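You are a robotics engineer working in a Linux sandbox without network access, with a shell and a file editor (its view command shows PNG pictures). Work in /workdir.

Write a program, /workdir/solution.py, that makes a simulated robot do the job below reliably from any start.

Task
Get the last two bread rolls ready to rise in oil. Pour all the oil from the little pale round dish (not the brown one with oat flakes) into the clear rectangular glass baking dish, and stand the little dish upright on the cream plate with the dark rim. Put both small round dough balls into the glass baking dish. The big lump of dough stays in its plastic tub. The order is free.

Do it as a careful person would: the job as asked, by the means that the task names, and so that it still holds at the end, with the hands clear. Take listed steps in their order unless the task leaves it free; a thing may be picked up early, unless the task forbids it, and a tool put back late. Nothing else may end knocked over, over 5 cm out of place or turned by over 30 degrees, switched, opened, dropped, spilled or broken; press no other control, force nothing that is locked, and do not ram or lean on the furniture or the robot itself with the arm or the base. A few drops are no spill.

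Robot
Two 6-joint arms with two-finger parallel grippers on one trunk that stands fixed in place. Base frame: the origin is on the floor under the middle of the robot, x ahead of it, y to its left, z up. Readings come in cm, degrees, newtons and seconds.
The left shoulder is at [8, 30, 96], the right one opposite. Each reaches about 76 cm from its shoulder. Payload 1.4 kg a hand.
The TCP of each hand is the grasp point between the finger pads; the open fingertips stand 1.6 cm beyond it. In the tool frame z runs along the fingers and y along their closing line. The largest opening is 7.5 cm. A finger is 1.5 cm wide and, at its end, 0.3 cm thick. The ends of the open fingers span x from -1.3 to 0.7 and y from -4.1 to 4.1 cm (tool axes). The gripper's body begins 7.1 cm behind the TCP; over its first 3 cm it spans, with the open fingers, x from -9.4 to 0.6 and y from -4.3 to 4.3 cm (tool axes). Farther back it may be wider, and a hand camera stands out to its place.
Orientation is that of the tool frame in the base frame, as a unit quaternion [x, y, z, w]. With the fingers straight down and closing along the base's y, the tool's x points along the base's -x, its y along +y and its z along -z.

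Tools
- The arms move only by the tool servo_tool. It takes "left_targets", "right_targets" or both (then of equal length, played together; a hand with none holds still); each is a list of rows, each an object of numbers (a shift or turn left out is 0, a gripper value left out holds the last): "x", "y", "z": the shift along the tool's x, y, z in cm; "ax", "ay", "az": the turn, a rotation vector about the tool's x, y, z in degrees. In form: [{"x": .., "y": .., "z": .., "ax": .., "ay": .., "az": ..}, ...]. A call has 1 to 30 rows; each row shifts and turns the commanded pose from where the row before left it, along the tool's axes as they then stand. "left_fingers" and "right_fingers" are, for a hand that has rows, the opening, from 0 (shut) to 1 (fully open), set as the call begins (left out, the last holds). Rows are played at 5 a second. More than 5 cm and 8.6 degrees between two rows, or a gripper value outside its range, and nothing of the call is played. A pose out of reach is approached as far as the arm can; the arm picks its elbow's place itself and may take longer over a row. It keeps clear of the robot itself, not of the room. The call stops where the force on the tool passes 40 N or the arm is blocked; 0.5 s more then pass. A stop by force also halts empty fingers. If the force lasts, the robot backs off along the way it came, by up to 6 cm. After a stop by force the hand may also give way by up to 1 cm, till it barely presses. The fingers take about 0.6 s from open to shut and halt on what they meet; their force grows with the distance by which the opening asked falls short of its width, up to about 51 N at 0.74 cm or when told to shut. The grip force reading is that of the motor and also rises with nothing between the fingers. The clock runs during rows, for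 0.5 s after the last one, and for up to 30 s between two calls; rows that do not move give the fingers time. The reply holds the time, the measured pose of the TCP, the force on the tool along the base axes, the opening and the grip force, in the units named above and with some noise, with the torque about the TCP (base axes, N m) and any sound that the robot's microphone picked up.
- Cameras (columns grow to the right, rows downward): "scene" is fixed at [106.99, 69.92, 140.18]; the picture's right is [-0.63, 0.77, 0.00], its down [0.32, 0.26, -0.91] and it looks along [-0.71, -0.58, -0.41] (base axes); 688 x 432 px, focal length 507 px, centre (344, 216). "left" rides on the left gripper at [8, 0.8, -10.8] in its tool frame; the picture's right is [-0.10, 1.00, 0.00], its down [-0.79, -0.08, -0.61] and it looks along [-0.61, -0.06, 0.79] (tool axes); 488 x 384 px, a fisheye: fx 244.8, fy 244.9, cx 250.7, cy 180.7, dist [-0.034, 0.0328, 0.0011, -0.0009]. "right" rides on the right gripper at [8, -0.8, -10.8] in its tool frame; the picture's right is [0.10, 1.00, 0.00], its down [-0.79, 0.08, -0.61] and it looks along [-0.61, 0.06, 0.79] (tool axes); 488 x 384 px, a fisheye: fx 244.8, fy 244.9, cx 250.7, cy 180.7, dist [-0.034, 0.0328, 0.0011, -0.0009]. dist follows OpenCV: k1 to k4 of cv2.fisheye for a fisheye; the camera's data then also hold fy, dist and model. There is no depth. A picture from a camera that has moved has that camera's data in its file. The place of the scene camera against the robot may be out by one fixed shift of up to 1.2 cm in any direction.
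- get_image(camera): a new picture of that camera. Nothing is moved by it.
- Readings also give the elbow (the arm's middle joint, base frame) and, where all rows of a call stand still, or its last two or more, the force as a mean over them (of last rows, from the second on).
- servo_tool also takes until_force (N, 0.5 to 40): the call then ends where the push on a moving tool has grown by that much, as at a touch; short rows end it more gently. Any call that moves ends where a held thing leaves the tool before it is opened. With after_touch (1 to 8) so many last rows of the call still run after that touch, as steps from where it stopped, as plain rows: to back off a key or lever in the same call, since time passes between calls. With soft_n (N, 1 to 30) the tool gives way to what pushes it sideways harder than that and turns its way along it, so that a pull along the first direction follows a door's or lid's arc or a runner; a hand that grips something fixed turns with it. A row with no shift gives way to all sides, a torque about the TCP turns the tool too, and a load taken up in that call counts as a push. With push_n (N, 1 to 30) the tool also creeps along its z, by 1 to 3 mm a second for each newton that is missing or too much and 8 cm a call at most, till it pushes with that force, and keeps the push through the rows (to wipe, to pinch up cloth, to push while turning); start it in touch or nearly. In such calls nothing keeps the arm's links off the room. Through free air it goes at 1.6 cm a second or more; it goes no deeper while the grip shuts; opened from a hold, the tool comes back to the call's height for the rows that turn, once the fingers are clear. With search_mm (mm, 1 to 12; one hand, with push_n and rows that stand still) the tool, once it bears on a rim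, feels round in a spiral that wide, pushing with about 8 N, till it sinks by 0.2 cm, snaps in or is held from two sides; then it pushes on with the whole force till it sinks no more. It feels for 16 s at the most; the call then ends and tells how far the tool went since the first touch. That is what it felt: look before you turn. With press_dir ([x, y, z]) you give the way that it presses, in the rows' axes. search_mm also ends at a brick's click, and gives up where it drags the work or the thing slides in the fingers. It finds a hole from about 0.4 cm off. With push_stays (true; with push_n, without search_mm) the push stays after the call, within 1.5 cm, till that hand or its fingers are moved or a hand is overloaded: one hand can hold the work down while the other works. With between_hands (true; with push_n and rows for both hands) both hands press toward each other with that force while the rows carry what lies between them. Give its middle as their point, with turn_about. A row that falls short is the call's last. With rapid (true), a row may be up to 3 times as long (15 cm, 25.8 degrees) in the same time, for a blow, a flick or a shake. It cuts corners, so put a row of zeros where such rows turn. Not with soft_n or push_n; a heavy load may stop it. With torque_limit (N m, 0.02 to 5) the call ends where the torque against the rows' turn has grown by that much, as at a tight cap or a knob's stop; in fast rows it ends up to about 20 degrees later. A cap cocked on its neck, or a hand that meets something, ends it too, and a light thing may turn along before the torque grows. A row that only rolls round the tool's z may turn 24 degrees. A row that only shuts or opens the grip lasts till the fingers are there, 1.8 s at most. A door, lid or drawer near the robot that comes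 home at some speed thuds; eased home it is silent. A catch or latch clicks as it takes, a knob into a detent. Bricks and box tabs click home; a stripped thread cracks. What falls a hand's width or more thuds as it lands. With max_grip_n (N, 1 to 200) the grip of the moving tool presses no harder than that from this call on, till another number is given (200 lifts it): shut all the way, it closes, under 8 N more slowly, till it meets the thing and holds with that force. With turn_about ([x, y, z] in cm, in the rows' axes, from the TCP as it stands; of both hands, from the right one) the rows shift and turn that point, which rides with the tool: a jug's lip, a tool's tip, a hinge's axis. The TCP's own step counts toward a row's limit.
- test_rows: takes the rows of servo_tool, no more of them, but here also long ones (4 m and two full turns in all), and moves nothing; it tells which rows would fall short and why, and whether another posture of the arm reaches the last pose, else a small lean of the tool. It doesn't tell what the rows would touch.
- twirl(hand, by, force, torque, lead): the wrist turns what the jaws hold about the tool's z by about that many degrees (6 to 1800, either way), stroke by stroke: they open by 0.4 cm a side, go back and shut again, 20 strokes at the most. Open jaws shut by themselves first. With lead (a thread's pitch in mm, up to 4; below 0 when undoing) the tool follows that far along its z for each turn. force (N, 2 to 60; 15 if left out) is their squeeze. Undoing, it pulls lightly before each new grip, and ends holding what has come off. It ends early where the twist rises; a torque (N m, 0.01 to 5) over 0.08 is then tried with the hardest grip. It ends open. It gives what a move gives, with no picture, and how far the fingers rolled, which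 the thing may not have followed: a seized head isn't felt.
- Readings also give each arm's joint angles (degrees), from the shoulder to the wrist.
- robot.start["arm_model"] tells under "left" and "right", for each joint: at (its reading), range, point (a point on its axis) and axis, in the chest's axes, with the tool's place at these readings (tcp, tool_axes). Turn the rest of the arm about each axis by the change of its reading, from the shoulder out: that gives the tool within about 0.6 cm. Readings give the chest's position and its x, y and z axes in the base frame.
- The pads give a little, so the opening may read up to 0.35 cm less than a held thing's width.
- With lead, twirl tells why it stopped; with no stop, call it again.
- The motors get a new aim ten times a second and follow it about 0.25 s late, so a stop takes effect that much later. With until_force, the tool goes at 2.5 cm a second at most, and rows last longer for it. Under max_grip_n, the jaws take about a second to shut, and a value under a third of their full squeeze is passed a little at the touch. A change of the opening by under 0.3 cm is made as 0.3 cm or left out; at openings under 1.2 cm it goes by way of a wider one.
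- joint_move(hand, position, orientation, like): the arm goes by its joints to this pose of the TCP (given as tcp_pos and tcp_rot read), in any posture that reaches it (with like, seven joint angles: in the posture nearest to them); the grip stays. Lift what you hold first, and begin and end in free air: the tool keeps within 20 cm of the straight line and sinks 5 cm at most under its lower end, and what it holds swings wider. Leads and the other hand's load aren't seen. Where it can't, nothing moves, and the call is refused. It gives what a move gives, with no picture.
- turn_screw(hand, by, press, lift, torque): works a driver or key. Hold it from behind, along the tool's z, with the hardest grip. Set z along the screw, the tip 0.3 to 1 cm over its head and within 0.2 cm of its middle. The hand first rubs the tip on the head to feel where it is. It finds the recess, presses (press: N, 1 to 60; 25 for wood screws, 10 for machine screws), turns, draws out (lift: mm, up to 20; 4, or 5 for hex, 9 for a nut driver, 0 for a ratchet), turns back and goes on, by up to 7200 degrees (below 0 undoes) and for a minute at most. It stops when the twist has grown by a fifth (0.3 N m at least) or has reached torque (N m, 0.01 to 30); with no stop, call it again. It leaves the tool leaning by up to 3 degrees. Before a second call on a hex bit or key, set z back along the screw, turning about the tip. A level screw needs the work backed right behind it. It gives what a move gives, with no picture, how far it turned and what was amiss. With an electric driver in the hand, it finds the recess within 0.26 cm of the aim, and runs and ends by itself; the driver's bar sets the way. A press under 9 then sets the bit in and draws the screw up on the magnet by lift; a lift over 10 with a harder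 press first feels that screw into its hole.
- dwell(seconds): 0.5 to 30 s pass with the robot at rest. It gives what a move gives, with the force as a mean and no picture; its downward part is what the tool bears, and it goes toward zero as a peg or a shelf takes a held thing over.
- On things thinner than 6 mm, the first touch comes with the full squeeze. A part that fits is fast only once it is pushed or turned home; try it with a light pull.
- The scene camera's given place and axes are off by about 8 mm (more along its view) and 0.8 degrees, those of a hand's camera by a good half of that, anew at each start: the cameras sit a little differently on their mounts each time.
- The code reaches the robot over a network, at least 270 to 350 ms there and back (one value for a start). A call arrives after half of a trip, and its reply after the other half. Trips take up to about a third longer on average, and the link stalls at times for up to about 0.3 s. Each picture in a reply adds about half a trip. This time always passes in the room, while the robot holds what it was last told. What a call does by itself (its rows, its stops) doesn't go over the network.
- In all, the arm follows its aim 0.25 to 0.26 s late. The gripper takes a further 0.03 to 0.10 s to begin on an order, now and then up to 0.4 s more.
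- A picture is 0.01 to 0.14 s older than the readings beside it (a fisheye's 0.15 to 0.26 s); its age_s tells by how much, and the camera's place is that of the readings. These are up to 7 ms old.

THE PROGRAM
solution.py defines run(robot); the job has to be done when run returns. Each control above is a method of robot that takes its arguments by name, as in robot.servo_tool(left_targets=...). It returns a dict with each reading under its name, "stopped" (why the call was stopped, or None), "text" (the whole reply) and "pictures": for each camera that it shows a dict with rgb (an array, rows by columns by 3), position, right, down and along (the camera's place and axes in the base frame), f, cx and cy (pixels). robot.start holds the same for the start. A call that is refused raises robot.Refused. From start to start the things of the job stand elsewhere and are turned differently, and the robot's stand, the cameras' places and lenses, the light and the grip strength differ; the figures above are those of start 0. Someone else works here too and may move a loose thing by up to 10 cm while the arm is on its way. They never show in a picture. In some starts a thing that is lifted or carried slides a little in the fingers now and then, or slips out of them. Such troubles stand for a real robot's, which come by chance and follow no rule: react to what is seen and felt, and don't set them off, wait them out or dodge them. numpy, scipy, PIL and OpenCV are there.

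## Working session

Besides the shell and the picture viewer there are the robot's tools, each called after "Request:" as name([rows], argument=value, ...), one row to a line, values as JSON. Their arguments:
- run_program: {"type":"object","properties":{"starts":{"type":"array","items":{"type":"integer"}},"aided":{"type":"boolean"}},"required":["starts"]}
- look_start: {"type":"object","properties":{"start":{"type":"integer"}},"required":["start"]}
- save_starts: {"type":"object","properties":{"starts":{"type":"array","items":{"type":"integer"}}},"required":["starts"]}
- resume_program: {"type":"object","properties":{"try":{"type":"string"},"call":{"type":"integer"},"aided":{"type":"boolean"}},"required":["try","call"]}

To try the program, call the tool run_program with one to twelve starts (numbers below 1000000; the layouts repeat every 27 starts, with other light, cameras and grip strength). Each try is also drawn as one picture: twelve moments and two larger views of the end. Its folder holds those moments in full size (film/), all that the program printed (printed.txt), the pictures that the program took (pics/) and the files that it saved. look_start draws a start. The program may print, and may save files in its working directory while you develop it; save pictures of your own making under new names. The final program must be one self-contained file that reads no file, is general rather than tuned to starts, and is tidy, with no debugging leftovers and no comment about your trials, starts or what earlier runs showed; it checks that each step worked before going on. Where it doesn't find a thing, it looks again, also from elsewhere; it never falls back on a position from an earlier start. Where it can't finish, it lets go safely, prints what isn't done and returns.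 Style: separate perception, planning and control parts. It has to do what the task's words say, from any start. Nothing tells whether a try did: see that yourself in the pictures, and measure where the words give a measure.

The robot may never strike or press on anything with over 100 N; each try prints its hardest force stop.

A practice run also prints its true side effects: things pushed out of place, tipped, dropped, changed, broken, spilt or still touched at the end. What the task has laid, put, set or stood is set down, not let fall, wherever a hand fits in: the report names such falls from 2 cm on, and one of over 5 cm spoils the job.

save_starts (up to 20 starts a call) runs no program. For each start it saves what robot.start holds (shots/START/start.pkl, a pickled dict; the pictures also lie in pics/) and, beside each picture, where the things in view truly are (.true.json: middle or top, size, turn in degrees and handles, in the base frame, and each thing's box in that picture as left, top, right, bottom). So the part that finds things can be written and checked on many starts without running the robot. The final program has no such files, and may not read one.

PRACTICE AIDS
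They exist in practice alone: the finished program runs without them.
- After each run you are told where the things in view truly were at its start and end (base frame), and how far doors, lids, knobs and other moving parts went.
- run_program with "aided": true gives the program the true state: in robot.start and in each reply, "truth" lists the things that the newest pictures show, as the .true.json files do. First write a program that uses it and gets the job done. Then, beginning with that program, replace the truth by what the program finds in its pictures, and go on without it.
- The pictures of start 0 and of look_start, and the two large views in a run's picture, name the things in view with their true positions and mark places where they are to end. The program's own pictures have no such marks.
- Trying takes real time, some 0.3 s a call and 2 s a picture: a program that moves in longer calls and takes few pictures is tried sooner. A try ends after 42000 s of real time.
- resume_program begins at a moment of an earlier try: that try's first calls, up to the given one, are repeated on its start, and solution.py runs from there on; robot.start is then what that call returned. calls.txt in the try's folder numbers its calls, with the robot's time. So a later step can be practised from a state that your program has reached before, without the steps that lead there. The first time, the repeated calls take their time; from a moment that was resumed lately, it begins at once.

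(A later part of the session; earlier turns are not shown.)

```bash
cd /workdir && cat src/b1_find.py
```

```text
BOWL_PROFILE = np.array([[BOWL_RADIUS, 0], [4.0, -1], [3.35, -2], [2.72, -2.6], [2.2, -BOWL_HEIGHT]])
BALL_PROFILE = np.array([[BALL_RADIUS * np.cos(a), BALL_MIDDLE * np.sin(a)] for a in np.linspace(-1.4, 1.4, 15)])
# Dough keeps the shape that the fingers gave it.
OBLONGS = [spin(turn) @ np.diag([1.08, 0.72, 1.2]) @ spin(-turn) for turn in (0, 45, 90, 135)]


def mirrored(quarter, count):
    segments = segments_of(resampled(np.pad(quarter, ((0, 0), (0, 1))), count))
    return np.concatenate([segments * [x, y, 1] for x in (-1, 1) for y in (-1, 1)])


def glass_outline(eye=None):
    rim = np.array([[16.1, 0], [16.1, 7.3], [15.6, 9.1], [14.3, 10.4], [12.5, 10.9], [0, 10.9]])
    flange = np.array([[19.7, 0], [19.5, 4], [18.6, 7.5], [17.2, 10], [15.2, 11.4], [12.5, 11.8], [0, 11.8]])
    return np.concatenate([mirrored(rim, 12), mirrored(flange, 14)])


def bowl_outline(eye):
    toward = np.degrees(np.arctan2(eye[1], eye[0]))
    near_lip = arc(BOWL_RADIUS - BOWL_WALL, 0, toward - 70, toward + 70, 20)
    return np.concatenate([silhouette(BOWL_PROFILE, eye, 56), near_lip])


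def plate_outline(eye=None):
    return np.concatenate([arc(8.15, 0), arc(PLATE_RADIUS, 0, count=24)])


def ball_outline(eye):
    return silhouette(BALL_PROFILE, eye, 40)


def squeezed_ball_outline(eye):
    return silhouette(BALL_PROFILE * [0.86, 1.15], eye, 40)


def inner_colours(view, frame, profile):
    edge = silhouette(profile, view.eye_in(frame), 40)[:, 0]
    inner = np.concatenate([edge.mean(0) + part * (edge - edge.mean(0)) for part in (0.3, 0.55, 0.8)])
    return view.colours(apply(frame, inner))


def is_pale(view, frame):
    lightness, chroma, _ = inner_colours(view, frame, BOWL_PROFILE)
    return np.median(lightness) > 0.3 and chroma < 9


def has_dark_rim(view, frame):
    well, chroma, _ = view.colours(apply(frame, arc(7.0, -0.5)[:, 0]))
    rim = view.colours(apply(frame, arc(8.5, 0)[:, 0]))[0]
    return np.median((well - rim)[well > 0]) > 0.2 and chroma < 9


def is_clear(view, frame):
    """The worktop shows through the glass dish; its lid has the same outline but is blue."""
    _, chroma, hue = view.colours(apply(frame, grid(np.linspace(-12, 12, 7), np.linspace(-7, 7, 5), [0])))
    return chroma < 7 or hue > 0


def is_dough(view, frame):
    """Dough-coloured and shaded like a ball, unlike the flat smears in the glass dish."""
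    lightness, chroma, hue = inner_colours(view, frame, BALL_PROFILE)
    middle, bright = np.percentile(lightness, [50, 95])
    return middle > 0.45 and bright > 1.1 * middle and chroma > 9 and 60 < hue < 86


def has_oil(view, frame):
    """Whether the bowl's floor looks greener than the top of its far wall."""
    eye = view.eye_in(frame)
    away = np.degrees(np.arctan2(-eye[1], -eye[0]))
    patches = np.concatenate([arc(radius, -2.2, count=12) for radius in (0.4, 0.8, 1.2)]), arc(3.8, -0.45, away - 70, away + 70)
    floor, wall = (np.median(sample(view.lab, view.project(apply(frame, patch[:, 0]))), 0) for patch in patches)
    note('oil tint', floor[1] - wall[1] * floor[0] / wall[0])  # DEBUG
    return floor[1] - wall[1] * floor[0] / wall[0] < -2.2


def dough_in_fingers(view):
    _, chroma, hue = inner_colours(view, view.tool @ pose([0.3, 0, 1.2], 0.45 * np.eye(3)), BALL_PROFILE)
    note('dough in fingers', chroma, hue)  # DEBUG
    return chroma > 12.5 and 62 < hue < 90


@dataclass(frozen=True, eq=False)
class Shape:
    """What a thing looks like, and how far its turn, size, tilt and roundness may be from a first guess."""
    name: str
    height: float
    outline: object
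    step: float
    coloured: object = lambda view, frame: True
    turn: float = 0.0
    size: float = 0.0
    tilt: float = 3.0
    stretch: float = 0.0
    dented: object = None


GLASS = Shape("glass dish", GLASS_HEIGHT - 0.2, glass_outline, 1.5, is_clear, turn=4.0)
BOWL = Shape("oil dish", BOWL_HEIGHT, bowl_outline, 0.6, is_pale)
PLATE = Shape("plate", PLATE_HEIGHT - 0.1, plate_outline, 0.8, has_dark_rim)
BALL = Shape("dough ball", BALL_MIDDLE, ball_outline, 0.5, is_dough, size=0.05, tilt=0.3, dented=squeezed_ball_outline)
CLEAR_MATCH, GOOD_MATCH, FAINT_MATCH = 0.55, 0.48, 0.37


@dataclass
class Sighting:
    """A thing's place (x, y, turn), and the map from the room to the looking arm's readings."""
    place: np.ndarray
    to_readings: np.ndarray
    frame: np.ndarray
    match: float


def candidates(view, shape, area, count):
    """The best few places and turns for the shape on a grid over the area."""
    (x0, y0), (x1, y1) = area
    levels = np.arange(-2.0, 2.1) if view.tool is not None else np.zeros(1)
    places = grid(np.arange(x0, x1, shape.step), np.arange(y0, y1, shape.step), WORKTOP + shape.height + levels)
    pixels, eyes = view.project(places), view.frame[:3, 3] - places
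    visible = np.all((pixels > 0) & (pixels < view.rgb.shape[1::-1]), 1) & (eyes[:, 2] > 0.5)
    places, eyes = places[visible], eyes[visible]
    if len(places) == 0:
        return []
    reach = np.median(np.linalg.norm(eyes, axis=1))
    slopes = np.radians(np.arange(2.5, 90, 5))
    outlines = np.array([shape.outline(reach * np.array([np.cos(slope), 0, np.sin(slope)]))[::2] for slope in slopes])
    outlines = outlines[np.abs(np.arcsin(unit(eyes)[:, 2:]) - slopes).argmin(1)]
    bearings = np.degrees(np.arctan2(eyes[:, 1], eyes[:, 0]))
    turns = np.arange(-90, 90, 7.5) if shape.turn else [0.0]
    blur = float(np.clip(np.round(0.7 * shape.step * view.focal[0] / reach), 2, 4))

    def match(axes):
        return view.match(placed(pose(places, axes), outlines), blur)

    facing = spin(bearings)
    scores = np.array([match(spin(turn) if shape.turn else facing) for turn in turns])
    best_turn, scores, found = np.take(turns, scores.argmax(0)), scores.max(0), []
    for form in OBLONGS if shape.dented else ():
        scores = np.maximum(scores, match(facing @ form) - 0.08)
    while len(found) < count and scores.max() > 0.2:
        best = np.argmax(scores)
        found.append(np.append(places[best], best_turn[best]))
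        scores[np.linalg.norm(places - places[best], axis=1) < 3.0] = 0
    return found


def refine(view, shape, guess):
    """Fits the shape near the guess, together with the error in a hand's height and tilt."""
    on_hand = view.tool is not None
    pivot = (view.tool if on_hand else view.frame)[:3, 3]
    ray = unit(guess[:3] - view.frame[:3, 3])
    across = unit(np.cross(UP, ray))
    shifts = np.array([ray, across, np.cross(ray, across) if on_hand else np.cross(UP, across)])
    tilt = shape.tilt * on_hand
    slack = np.array([shape.size, 2 * shape.size, tilt, tilt, shape.stretch, shape.stretch, 0.6 * on_hand])

    def frames(values):
        """The shape's poses as the camera sees them, and the errors of the hand that they imply."""
        middles, tilts = guess[:3] + values[:, :3] @ shifts, rot(np.pad(values[:, 6:8], ((0, 0), (0, 1))))
        raised = np.einsum("ni,ni->n", middles - pivot, tilts[:, :, 2]) + pivot[2] - WORKTOP - shape.height
        scales = np.eye(3) * (1 + values[:, None, [4, 4, 5]])
        scales[:, :2, :2] += np.tensordot(values[:, 8:], [[[1, 0], [0, -1]], [[0, 1], [1, 0]]], 1)
        return pose(middles, tilts @ spin(guess[3] + values[:, 3]) @ scales), tilts, raised

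    def score(values, blur):
        poses, _, raised = frames(values)
        doubt = 0.004 * np.square(np.column_stack([values[:, 4:], raised]) / (slack + 1e-4)).sum(1)
        return view.match(placed(poses, outline), blur) - doubt

    values, spread = np.zeros(10), np.array([1.2 * on_hand, 0.6, 0.6, shape.turn, *slack[:-1]])
    for blurs in ((3.0, 2.0), (1.2,)):
        outline = shape.outline(view.eye_in(frames(values[None])[0][0]))
        values, match = climb(score, values, spread, blurs, 80 if on_hand else 40)
        spread = spread / 4
    (frame,), (lean,), (raised,) = frames(values[None])
    to_readings = pose(pivot + raised * UP, lean) @ pose(-pivot)
    return Sighting(np.append((inverse(to_readings) @ frame)[:2, 3], guess[3] + values[3]), to_readings, frame, match)


def best_fit(view, shape, guess):
    sighting = refine(view, shape, guess)
    if shape.dented and sighting.match < 0.7:
        dented = refine(view, replace(shape, outline=shape.dented, stretch=0.1), guess)
        if dented.match > sighting.match + 0.06:
            return dented
    return sighting


def detect(view, shape, area, count=4, least_match=GOOD_MATCH):
    """All things of this shape and colour in the area, the clearest first."""
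    found = []
    sightings = [best_fit(view, shape, guess) for guess in candidates(view, shape, area, count)]
    for sighting in sorted(sightings, key=lambda sighting: -sighting.match):
        new = all(distance(sighting.place, other.place) > 4 for other in found)
        if new and sighting.match > least_match and shape.coloured(view, sighting.frame):
            found.append(sighting)
    note('detect', shape.name, 'scene' if view.tool is None else 'hand', [('%.2f%s' % (s.match, '*' if any(s is f for f in found) else '' if shape.coloured(view, s.frame) else 'c'), s.place.round(1).tolist()) for s in sorted(sightings, key=lambda s: -s.match)[:4]], *([found[0].to_readings[:2, 2] * 57.3, found[0].frame[:3, 3]] if found and view.tool is not None else []))  # DEBUG
    return found


def likeliest(sightings, expected, doubt_per_cm):
    """The clearest sighting, with those far from the expected place marked down; None if there is none."""
    return max(sightings, key=lambda seen: seen.match - doubt_per_cm * distance(seen.place, expected), default=None)


def pinch_misfit(in_tool):
    """How far a bowl's wall is from lying between the pads (cm), and from lying flat on them (degrees)."""
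    tool = inverse(in_tool)
    pad = apply(tool, [PAD])[..., 0, :]
    wall = np.interp(-pad[..., 2], -BOWL_PROFILE[:, 1], BOWL_PROFILE[:, 0]) - BOWL_WALL / 2
    askew = np.cross(unit(pad), tool[..., :3, 1])[..., 2]
    return np.stack([np.linalg.norm(pad[..., :2], axis=-1) - wall, np.degrees(askew)], -1)


def fit_bowl_in_hand(view, in_tool, pinched):
    """The bowl's pose in the tool frame near the given one, and how well it matches."""
    def poses(values):
        return pose(in_tool[:3, 3] + values[:, :3], rot(values[:, 3:] @ tilt_axes) @ in_tool[:3, :3])

    def over_rim(bowls):
        return np.abs(view.eye_in(view.tool @ bowls)[..., 2])

    def score(values, blur):
        bowls = poses(values)
        edge_on = np.maximum(0, min(1.2, over_rim(in_tool)) - over_rim(bowls))
        doubts = np.column_stack([values / slack, edge_on / 0.17, pinched * pinch_misfit(bowls) / (0.08, 3.0)])
        return view.match(placed(view.tool @ bowls, outline), blur) - 0.003 * np.square(doubts).sum(1)

    tilt_axes = np.array([unit(np.cross([0, 1, 0], in_tool[:3, 2])), [0, 1, 0]])
    values, slack = np.zeros(5), np.array([0.5, 0.5, 0.5, *((5.0, 3.5) if pinched else (2.0, 1.5))])
    for blurs, spread in (((3.0, 2.0), slack), ((1.2,), slack / 4)):
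        outline = bowl_outline(view.eye_in(view.tool @ poses(values[None])[0]))
        values, match = climb(score, values, spread, blurs, 80)
    note('bowl in hand %.2f' % match, values)  # DEBUG
    return poses(values[None])[0], match


class Eyes:
    """Takes the pictures and keeps the corrections to the cameras' given places."""

    def __init__(self, robot):
        self.robot, self.mounts = robot, {}
        self.anchors, self.scene_error = {}, pose()
        for hand in HANDS:
            view, tool = View(robot.start["pictures"][hand]), tool_pose(robot.start, hand)
            self.mounts[hand] = inverse(tool) @ view.frame, fit_mount(view, tool, robot.start[hand + "_gripper_width"])

    def look(self, camera):
        view = View(self.robot.get_image(camera=camera)["pictures"][camera])
        if camera == "scene":
            view.frame = view.frame @ self.scene_error
        else:
            given, true = self.mounts[camera]
            view.hand, view.tool = camera, view.frame @ inverse(given)
            view.frame = view.tool @ true
        return view

    def anchor(self, shape, sighting, hand_view):
        """Corrects the scene camera by a thing whose place a hand's camera has just measured."""
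        view, point = self.look("scene"), np.array([*sighting.place[:2], WORKTOP + shape.height])
        given, found = view.frame @ inverse(self.scene_error), []
        for pitch in (0.0,) if self.anchors else np.linspace(-2.4, 2.4, 5):
            view.frame = given @ self.scene_error @ pose(axes=rot([pitch, 0, 0]))
            found += [(seen.match, *view.project(seen.frame[:3, 3])) for seen in detect(view, shape, around(point, 6), 2)]
        if not found or sighting.match < 0.7:
            return
        doubt = 0.03 * np.linalg.norm(hand_view.eye_in(sighting.frame))
        doubt_px = doubt * view.focal[0] / np.linalg.norm(point - given[:3, 3])
        self.anchors[shape, hand_view.hand] = point, max(found)[1:], [doubt_px]
        points, pixels, doubts = map(np.array, zip(*self.anchors.values()))

        def misfit(error):
            moved = apply(view.frame @ inverse(given @ pose(error[:3], rot(error[3:]))), points)
            return np.append(error / [0.8, 0.8, 1.2, 0.8, 0.8, 0.8], (view.project(moved) - pixels) / doubts)

        error = optimize.least_squares(misfit, np.zeros(6), loss="soft_l1").x
        self.scene_error = pose(error[:3], rot(error[3:]))
        note('scene error', error)  # DEBUG
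```

```bash
cd /workdir && cat src/c_plan.py src/d_ctrl.py
```

```text
# ============================================ Planning ============================================

PINCH_LEANS, PINCH_DEPTH, PINCH_OPENING = (45.0, 52.0), 2.25, 2.6
CARRY_LIFT, POUR_TILT = 8.3, 112.0
# The bowl's heading before and after tipping, and the way in which it tips, in degrees.
POUR_STYLES = [(10, -30, 65), (10, -30, 80), (15, -15, 80), (15, 0, 95), (30, -15, 95), (40, 0, 95), (15, 15, 110),
               (30, 0, 110), (40, 15, 110), (45, 0, 125), (45, 15, 125), (30, 30, 125), (50, 30, 125)]
BALL_OPENING, RELEASE_OPENING = 6.8, 6.0
LEAST_ROOM = 0.2


class Kinematics:
    """Joint model of one arm, for whole batches of poses."""
    STRAIGHT_ELBOW = 20.0

    def __init__(self, start, hand):
        model = start["arm_model"][hand]
        chest = np.array(start["chest position"])
        used = np.linalg.norm(model["axis"], axis=1) > 0.5
        self.home = np.array(model["at"])[used]
        self.limits = np.array(model["range"])[used]
        self.limits[2, 0] = self.STRAIGHT_ELBOW
        self.points = np.array(model["point"])[used] + chest
        self.axes = unit(np.array(model["axis"])[used])
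        self.tool = pose(model["tcp"] + chest, rot(rotvec(np.array(model["tool_axes"]).T)))
        self.base = self.points[0, :2]

    def heading(self, position):
        position = np.asarray(position)
        return np.degrees(np.arctan2(position[..., 1] - self.base[1], position[..., 0] - self.base[0]))

    def forward(self, joints):
        frame = np.tile(np.eye(4), (len(joints), 1, 1))
        points, axes = [], []
        for point, axis, angle in zip(self.points, self.axes, (joints - self.home).T):
            points.append(frame[:, :3, :3] @ point + frame[:, :3, 3])
            axes.append(frame[:, :3, :3] @ axis)
            turn = rot(angle[:, None] * axis)
            frame = frame @ pose(point - turn @ point, turn)
        return frame @ self.tool, np.stack(points, 1), np.stack(axes, 1)

    def solve(self, poses):
        joints = np.tile([0.0, 30, 85, 30, 90, 0], (len(poses), 1))
        joints[:, 0] = self.heading(poses[:, :3, 3]) * self.axes[0, 2]
        for _ in range(18):
            now, points, axes = self.forward(joints)
            turn = np.radians(rotvec(poses[:, :3, :3] @ now[:, :3, :3].transpose(0, 2, 1)))
            error = np.concatenate([poses[:, :3, 3] - now[:, :3, 3], 20 * turn], 1)
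            jacobian = np.concatenate([np.cross(axes, now[:, None, :3, 3] - points), 20 * axes], 2)
            normal = jacobian @ jacobian.transpose(0, 2, 1) + np.eye(6)
            step = np.degrees(np.linalg.solve(normal, jacobian @ error[..., None])[..., 0])
            step *= 30 / np.maximum(30, np.abs(step).max(1, keepdims=True))
            joints = np.clip(joints + step, self.limits[:, 0] - 5, self.limits[:, 1] + 5)
        return joints, np.linalg.norm(error, axis=1)

    def margin(self, poses):
        """Degrees left to the nearest joint limit; negative when out of reach."""
        poses = np.asarray(poses)
        joints, error = self.solve(poses.reshape(-1, 4, 4))
        left = np.minimum(joints - self.limits[:, 0], self.limits[:, 1] - joints).min(1)
        return np.where(error < 0.1, left, -10 - error).reshape(poses.shape[:-2])


def hand_points(opening):
    """Points on the fingers, the gripper's body and the camera, in the tool frame."""
    sections = np.array([[1.6, -0.7, 0.4, 0.3], [0, -1.3, 0.7, 0.6], [-2, -3.0, 0.8, 1.2],
                         [-4.5, -5.5, 1.0, 2.2], [-6, -9.4, 1.0, 2.6], [-7.1, -9.4, 1.0, 2.6]])
    points = []
    for z in np.linspace(1.6, -7.1, 9):
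        back, front, thick = (np.interp(-z, -sections[:, 0], column) for column in sections[:, 1:].T)
        points += itertools.product(np.linspace(back, front, 3),
                                    [s * (opening / 2 + t) for s in (-1, 1) for t in (0, thick)], [z])
    points += itertools.product([-9.4, -4.4, 0.6], [-4.3, 0, 4.3], [-7.1, -10.1])
    points += itertools.product([-7.4, -1.4], [-3, 3], [-13, -16, -20])
    points += itertools.product([2, 4, 6], [0], [-11.7])
    points += [(8.7 + x, y, -11.7 + z) for x, z in ((1.5, 0), (-1.5, 0), (0, 1.5), (0, -1.5)) for y in (-1.9, 1.9)]
    return np.array(points)


PINCHING_HAND = hand_points(0.5)
SIGHT_LINE = np.outer(np.linspace(0.2, 0.8, 5), [8.0, 0.0, -10.8])


def glass_clearance(points, glass):
    local = apply(inverse(glass_frame(glass)), points)
    above = local[..., 2] - GLASS_HEIGHT
    inside = depth_in_glass(points, glass) - 0.7 - 1.4 * np.clip(-above / GLASS_HEIGHT, 0, 1)
    outside = rounded_box_distance(local[..., :2], (GLASS_HANDLE, GLASS_RIM[1] + 0.7), 6.5)
    return corner_distance(np.maximum(inside, outside), above)


def column_clearance(points, place, radius, height):
    return corner_distance(np.linalg.norm(points[..., :2] - place[:2], axis=-1) - radius,
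                           points[..., 2] - WORKTOP - height)


def corner_distance(sideways, above):
    return np.hypot(np.maximum(sideways, 0), np.maximum(above, 0)) + np.minimum(np.maximum(sideways, above), 0)


def clearance(poses, points, glass=None, bowl=None, plate=None, balls=()):
    """Least distance between the given things and the tool's points, for each pose."""
    placed = apply(poses, points)
    columns = [(bowl, BOWL_RADIUS, BOWL_HEIGHT + PLATE_FLOOR), (plate, PLATE_RADIUS, PLATE_HEIGHT)]
    columns += [(ball, BALL_RADIUS + 0.2, 2 * BALL_MIDDLE + GLASS_FLOOR) for ball in balls]
    rooms = [column_clearance(placed, *column) for column in columns if column[0] is not None]
    if glass is not None:
        rooms.append(glass_clearance(placed, glass))
    return np.min(rooms, axis=(0, -1))


def bowl_pinch(side, lean):
    """Tool pose that pinches the bowl's wall on one side, in the bowl's frame (rim centre, x ahead)."""
    slope, lean = np.radians(BOWL_SLOPE), np.radians(lean)
    across = np.array([0, np.cos(slope), -side * np.sin(slope)])
    along = -np.cos(lean) * up_the_wall(side) + np.sin(lean) * np.array([1.0, 0, 0])
    position = np.array([-0.6, side * (BOWL_RADIUS - BOWL_WALL / 2), 0]) - (PINCH_DEPTH - 1.35) * up_the_wall(side)
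    return pose(position, np.column_stack([np.cross(across, along), across, along]))


def side_of(pinch):
    return np.sign(pinch[1, 3])


def up_the_wall(side):
    return np.array([0, side * np.sin(np.radians(BOWL_SLOPE)), np.cos(np.radians(BOWL_SLOPE))])


def bowl_points():
    rings = [(BOWL_RADIUS, 0), (3.5, -2), (2.2, -BOWL_HEIGHT)]
    return np.concatenate([spin(np.arange(0, 360, 22.5)) @ [radius, 0, z] for radius, z in rings])


def plan_bowl_pick(kinematics, world, pinch):
    """The bowl's heading for the pinch, and the room that the hand has there."""
    swing = np.arange(-60, 61, 7.5)
    headings = kinematics.heading(world.bowl) + side_of(pinch) * 15 + swing
    poses = pose([*world.bowl[:2], WORKTOP + BOWL_HEIGHT], spin(headings)) @ pinch
    plate = world.plate if distance(world.plate, world.bowl) > PLATE_RADIUS else None
    room = clearance(poses, hand_points(PINCH_OPENING), world.glass, None, plate, world.balls)
    margin = np.minimum(kinematics.margin(poses), kinematics.margin(shifted(poses, CARRY_LIFT * UP)))
    score = np.where(margin > 3, np.minimum(room, 4) + 0.1 * np.minimum(margin, 15) - 0.01 * np.abs(swing), -np.inf)
    best = np.argmax(score)
    return headings[best], room[best] if margin[best] > 3 else -np.inf


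def pour_poses(option, tilts, in_bowl):
    """Tool poses that tip the bowl over one point of its rim, as low as the glass dish allows."""
    x, y, first_heading, last_heading, direction = option
    lip = BOWL_RADIUS * spin(direction)[:, 0]
    headings = np.interp(tilts, [15, POUR_TILT], [first_heading, last_heading])
    axes = spin(headings) @ rot(np.outer(tilts, np.cross(UP, unit(lip))))
    bowl = pose(np.array([x, y, 0]) - axes @ lip, axes)
    lowest = apply(bowl, np.concatenate([bowl_points(), apply(in_bowl, PINCHING_HAND)]))[..., 2].min(1)
    return shifted(bowl, np.outer(WORKTOP + GLASS_HEIGHT + 2.8 - lowest, UP)) @ in_bowl


def plan_pour(kinematics, glass, in_bowl):
    """Where and how to tip the bowl, and how far the oil then lands from the glass dish's wall."""
    side = side_of(in_bowl)
    choices = np.array([(x, y, *style) for x, y in grid(np.arange(-11, 11.1, 2), np.arange(-6, 6.1, 2))
                        for style in POUR_STYLES])
    places = apply(glass_frame(glass), choices[:, :3] * [1, 1, 0])[:, :2]
    headings = kinematics.heading(places)[:, None] + side * choices[:, 2:4]
    options = np.column_stack([places, headings, -side * choices[:, 4]])
    toward = spin(options[:, 2] + options[:, 4])[:, :2, 0]
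    room = np.minimum(depth_in_glass(places - 1.5 * toward, glass), depth_in_glass(places + 2.5 * toward, glass))
    order = np.argsort(-room)
    for group in np.array_split(order, 8):
        poses = [pour_poses(option, np.linspace(0, POUR_TILT, 5), in_bowl) for option in options[group]]
        margin = kinematics.margin(poses).min(1)
        if margin.max() > 5:
            best = group[np.argmax(np.where(margin > 5, room[group] + 0.1 * np.minimum(margin, 15), -np.inf))]
            return options[best], room[best]
    return None, -np.inf


def plan_bowl_place(kinematics, world, in_bowl):
    """The bowl's pose on the plate, near its middle, and the room that the hand has there."""
    side = side_of(in_bowl)
    choices = grid(np.arange(-60, 61, 7.5), (0, 0.75, 1.5, 2.25))
    heading = kinematics.heading(world.plate)
    middle = np.array([*world.plate[:2], WORKTOP + PLATE_FLOOR + BOWL_HEIGHT])
    bowls = pose(middle - np.outer(choices[:, 1], spin(heading)[:, 0]), spin(heading + side * 25 + choices[:, 0]))
    poses = bowls @ in_bowl
    room = clearance(poses, hand_points(PINCH_OPENING), world.glass, balls=world.balls)
    margin = kinematics.margin(poses)
    score = np.minimum(room, 4) + 0.15 * np.minimum(margin, 20) - 0.01 * np.abs(choices[:, 0]) - 0.8 * choices[:, 1]
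    best = np.argmax(np.where(margin > 3, score, -np.inf))
    return bowls[best], room[best] if margin[best] > 3 else -np.inf


def rate_oil_job(kinematics, world, pinch, full):
    """How comfortably one arm with this pinch does what is left; -inf if not even the next step."""
    def rooms(grip):
        pour = plan_pour(kinematics, world.glass, grip)[1] if full else 0.0
        return np.array([pour, plan_bowl_place(kinematics, world, grip)[1]])

    pick = plan_bowl_pick(kinematics, world, pinch)[1]
    if pick < LEAST_ROOM:
        return -np.inf
    straight = rooms(pinch)
    if straight[0 if full else 1] < LEAST_ROOM:
        return -np.inf
    askew = rooms(pose(axes=rot([5 * side_of(pinch), 3, 0])) @ pinch)
    return min(pick, 3.0) + np.clip(straight, -6, (8, 3)).sum() + 0.1 * np.clip(askew, -6, (8, 3)).sum()


def plan_ball_pick(kinematics, world, ball, error, tries):
    """The tool's pose in the ball's frame, with the fingertips on the worktop, and the room that it has.

    The arm reads the ball's place with the given error. A bent elbow keeps the hand steady, and its camera
    should look past the glass dish, not through it. From the third try on, other good poses get their turn.
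    """
    middle = np.array([*ball[:2], WORKTOP + BALL_MIDDLE])
    choices = grid(np.arange(-75, 76, 15), np.arange(5, 51, 5), np.arange(-90, 91, 15))
    axes = tool_axes(kinematics.heading(middle) + choices[:, 0], choices[:, 1], choices[:, 2])
    points = hand_points(BALL_OPENING)
    fingers = points[:, 2] > -7.2
    poses = pose(middle + 0.2 * axes[:, :, 0] + [0.7, 0.7, 0] * axes[:, :, 2], axes)
    lift = WORKTOP - apply(poses, points[fingers])[..., 2].min(1)
    poses = shifted(poses, np.outer(lift, UP))
    room = np.minimum(clearance(poses, points, world.glass, world.bowl, world.plate, world.balls),
                      apply(poses, points[~fingers])[..., 2].min(1) - WORKTOP - 0.5)
    margin = kinematics.margin(shifted(poses, [*error[:2], 0]))
    score = (2 * np.minimum(room, 2.0) - 4 * np.maximum(lift, 0) + np.interp(margin, [0, 15, 42], [0, 2.25, 3.6])
             + 0.5 * np.minimum(clearance(poses, SIGHT_LINE, world.glass), 2.5)
             - np.abs(choices - [0, 20, 0]) @ [0.01, 0.02, 0.005])
    if tries > 2:
        score += np.random.default_rng(tries).uniform(0, 0.8, len(score))
    best = np.argmax(np.where(margin > 3, score, -np.inf))
    note('ball pick', choices[best], 'room %.1f lift %.1f margin %.1f sight %.1f' % (room[best], lift[best], margin[best], clearance(poses[best], SIGHT_LINE, world.glass)))  # DEBUG
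    return shifted(poses[best], -middle), room[best] if margin[best] > 3 else -np.inf


def plan_ball_place(kinematics, world, in_tool):
    """Tool pose that rests the ball on the glass dish's floor, much as it lay, and the room there."""
    choices = grid(np.arange(-10, 10.1, 2.5), (-3, 0, 3), np.arange(10, 51, 5), np.arange(-90, 91, 15))
    places = apply(glass_frame(world.glass), choices[:, :3] * [1, 1, 0] + [0, 0, GLASS_FLOOR + BALL_MIDDLE])
    axes = tool_axes(kinematics.heading(places), choices[:, 2], choices[:, 3])
    tipped = np.degrees(np.arccos(np.clip(axes[:, 2] @ in_tool[:3, 2], -1, 1)))
    places, axes, tipped = (values[tipped < 35] for values in (places, axes, tipped))
    poses, points = pose(places - axes @ in_tool[:3, 3], axes), hand_points(RELEASE_OPENING)
    lift = np.maximum(0, WORKTOP + GLASS_FLOOR - apply(poses, points)[..., 2].min(1))
    poses = shifted(poses, np.outer(lift, UP))
    room = np.minimum(clearance(poses, points, world.glass, world.bowl, world.plate, world.balls),
                      depth_in_glass(places, world.glass) - 2 - BALL_RADIUS)
    for other in world.balls:
        room = np.minimum(room, np.linalg.norm(places[:, :2] - other[:2], axis=1) - 2 * BALL_RADIUS)
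    margin = kinematics.margin(poses)
    score = 2 * np.minimum(room, 3.0) - 3 * lift + 0.15 * np.minimum(margin, 15) - 0.04 * tipped
    if not world.laid_balls:
        score += 0.15 * np.minimum(np.linalg.norm(places[:, :2] - world.glass[:2], axis=1), 5.0)
    best = np.argmax(np.where(margin > 3, score, -np.inf))
    note('ball place', places[best], 'room %.1f lift %.1f margin %.1f tipped %.0f' % (room[best], lift[best], margin[best], tipped[best]))  # DEBUG
    return poses[best], room[best] if margin[best] > 3 else -np.inf


def viewpoint(kinematics, target, back=9.0, height=19.0):
    """Tool pose from which the hand's camera looks down on the target, past the fingertips."""
    heading = kinematics.heading(target)
    reach = np.clip(distance(target, kinematics.base) - back, 24.0, 48.0)
    position = np.array([*kinematics.base, WORKTOP + height]) + reach * spin(heading)[:, 0]
    return pose(position, tool_axes(heading, 18))


def within_reach(kinematics, path):
    """The path, with each pose tilted outward about the TCP as little as is needed to reach it."""
    path = np.array(path)
    for index in np.flatnonzero(kinematics.margin(path) < 2):
        goal = path[index]
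        axis = -spin(kinematics.heading(goal[:3, 3]))[:, 1]
        options = pose(goal[:3, 3], rot(np.outer(np.arange(0, 61, 1.5), axis)) @ goal[:3, :3])
        path[index] = options[np.argmax(np.minimum(kinematics.margin(options), 2))]
    return list(path)


def between(a, b, part):
    turn = rot(part * rotvec(a[:3, :3].T @ b[:3, :3]))
    return pose(a[:3, 3] + part * (b[:3, 3] - a[:3, 3]), a[:3, :3] @ turn)


def gap(a, b):
    """The distance and the angle between two poses."""
    return np.array([np.linalg.norm(b[:3, 3] - a[:3, 3]), np.linalg.norm(rotvec(a[:3, :3].T @ b[:3, :3]))])


def eased_path(waypoints, speed, turn_speed):
    """Poses at the row rate along straight legs, starting and ending gently."""
    legs = [max(*gap(a, b) / (speed, turn_speed), 1e-6) for a, b in zip(waypoints, waypoints[1:])]
    knots = np.concatenate([[0], np.cumsum(legs)])
    count = int(np.ceil(knots[-1] * 5 * np.pi / 2)) + 1
    path = []
    for time in knots[-1] * (1 - np.cos(np.linspace(0, np.pi, count + 1)[1:])) / 2:
        leg = min(np.searchsorted(knots, time, "right") - 1, len(legs) - 1)
        path.append(between(waypoints[leg], waypoints[leg + 1], (time - knots[leg]) / legs[leg]))
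    return path


# ============================================ Control =============================================


class Mishap(Exception):
    """A step did not go as planned; it may work when tried afresh."""


class NotFound(Mishap):
    """A thing is nowhere to be seen on the worktop."""


class Arm:
    """Moves one hand through poses in the base frame and keeps its readings."""
    SAFE_HEIGHT = WORKTOP + GLASS_HEIGHT + 4.5

    def __init__(self, robot, hand):
        self.robot, self.hand = robot, hand
        self.side = 1 if hand == "left" else -1
        self.kinematics = Kinematics(robot.start, hand)
        self.rest = pose([28, self.side * 46, 112], tool_axes(self.side * 5, 20))
        self.read(robot.start)
        self.aim = self.pose

    def read(self, readings):
        self.pose = tool_pose(readings, self.hand)
        self.opening = readings[self.hand + "_gripper_width"]

    def rows(self, path):
        """The servo rows for this path, with overlong steps split up."""
        rows, last = [], self.aim
        for goal in path:
            for left in range(int(max(gap(last, goal) / (4.8, 8.4))) + 1, 0, -1):
                step = inverse(last) @ between(last, goal, 1 / left)
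                values = map(float, [*step[:3, 3], *rotvec(step[:3, :3])])
                rows.append(dict(zip(("x", "y", "z", "ax", "ay", "az"), values)))
                last = last @ step
        return rows

    def play(self, path, opening=None, **options):
        rows = self.rows(path)
        if opening is not None:
            options[self.hand + "_fingers"] = float(opening / FULL_OPENING)
        for first in range(0, len(rows), 30):
            reply = self.robot.servo_tool(**{self.hand + "_targets": rows[first:first + 30]}, **options)
            self.read(reply)
            if reply["stopped"]:
                break
        note('  %s t=%.1f aim %s lag %s %s open %.2f F %s %s' % (self.hand, reply['time_s'], path[-1][:3, 3], self.pose[:3, 3] - path[-1][:3, 3], rotvec(self.pose[:3, :3] @ path[-1][:3, :3].T).round(1), self.opening, reply[self.hand + '_wrist_force'], reply['stopped'] or ''), *[l for l in reply['text'].split('\n') if 'reach' in l or 'sound' in l or 'hear' in l])  # DEBUG
        arrived = not reply["stopped"] and all(gap(path[-1], self.pose) < (3.5, 8.0))
        self.aim = path[-1] if arrived else self.pose
        if not arrived:
            raise Mishap(reply["stopped"] or f"the {self.hand} hand fell short of its goal")

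    def move(self, *waypoints, speed=16.0, turn_speed=36.0, **options):
        self.play(within_reach(self.kinematics, eased_path([self.aim, *waypoints], speed, turn_speed)), **options)

    def travel(self, goal, height=SAFE_HEIGHT, **options):
        """Goes to the goal above everything that stands on the worktop."""
        lifted = [shifted(end, max(0, height - end[2, 3]) * UP) for end in (self.aim, goal)]
        self.move(*lifted, goal, **options)

    def park(self):
        if gap(self.pose, self.rest)[0] > 3:
            self.travel(self.rest)

    def ahead_of(self, goal):
        """The aim that takes the hand to the goal while the joints lag as they do now."""
        return pose(goal[:3, 3] + self.aim[:3, 3] - self.pose[:3, 3],
                    goal[:3, :3] @ self.pose[:3, :3].T @ self.aim[:3, :3])

    def settle(self, goal, tolerance=0.25, tries=3, speed=5.0):
        """Brings the readings to the goal in spite of the joints' sag and friction."""
        for _ in range(tries):
            if any(gap(goal, self.pose) > (tolerance, 1.5)):
                self.move(self.ahead_of(goal), speed=speed, turn_speed=12.0)

    def touch_down(self, goal):
        """Lowers the hand at the goal's place till it no longer follows, then eases off."""
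        self.settle(shifted(goal, 1.1 * UP), 0.5, 1)
        for _ in range(7):
            height = self.pose[2, 3]
            self.move(self.ahead_of(pose([*goal[:2, 3], height - 0.6], goal[:3, :3])), speed=3.0)
            if height - self.pose[2, 3] < 0.15 and self.pose[2, 3] - self.aim[2, 3] > 0.9:
                break
        self.move(shifted(self.aim, (self.pose[2, 3] - self.aim[2, 3]) * UP), speed=4.0)

    def grip(self, opening, force=200.0, rows=3):
        self.play([self.aim] * rows, opening, max_grip_n=force)

    def wait(self, seconds):
        self.read(self.robot.dwell(seconds=seconds))
        note('  wait open %.2f' % self.opening)  # DEBUG

    def let_grip_settle(self):
        """Waits till the fingers no longer sink into what they hold."""
        for _ in range(4):
            opening = self.opening
            self.wait(1.0)
            if opening - self.opening < 0.1:
                break
```

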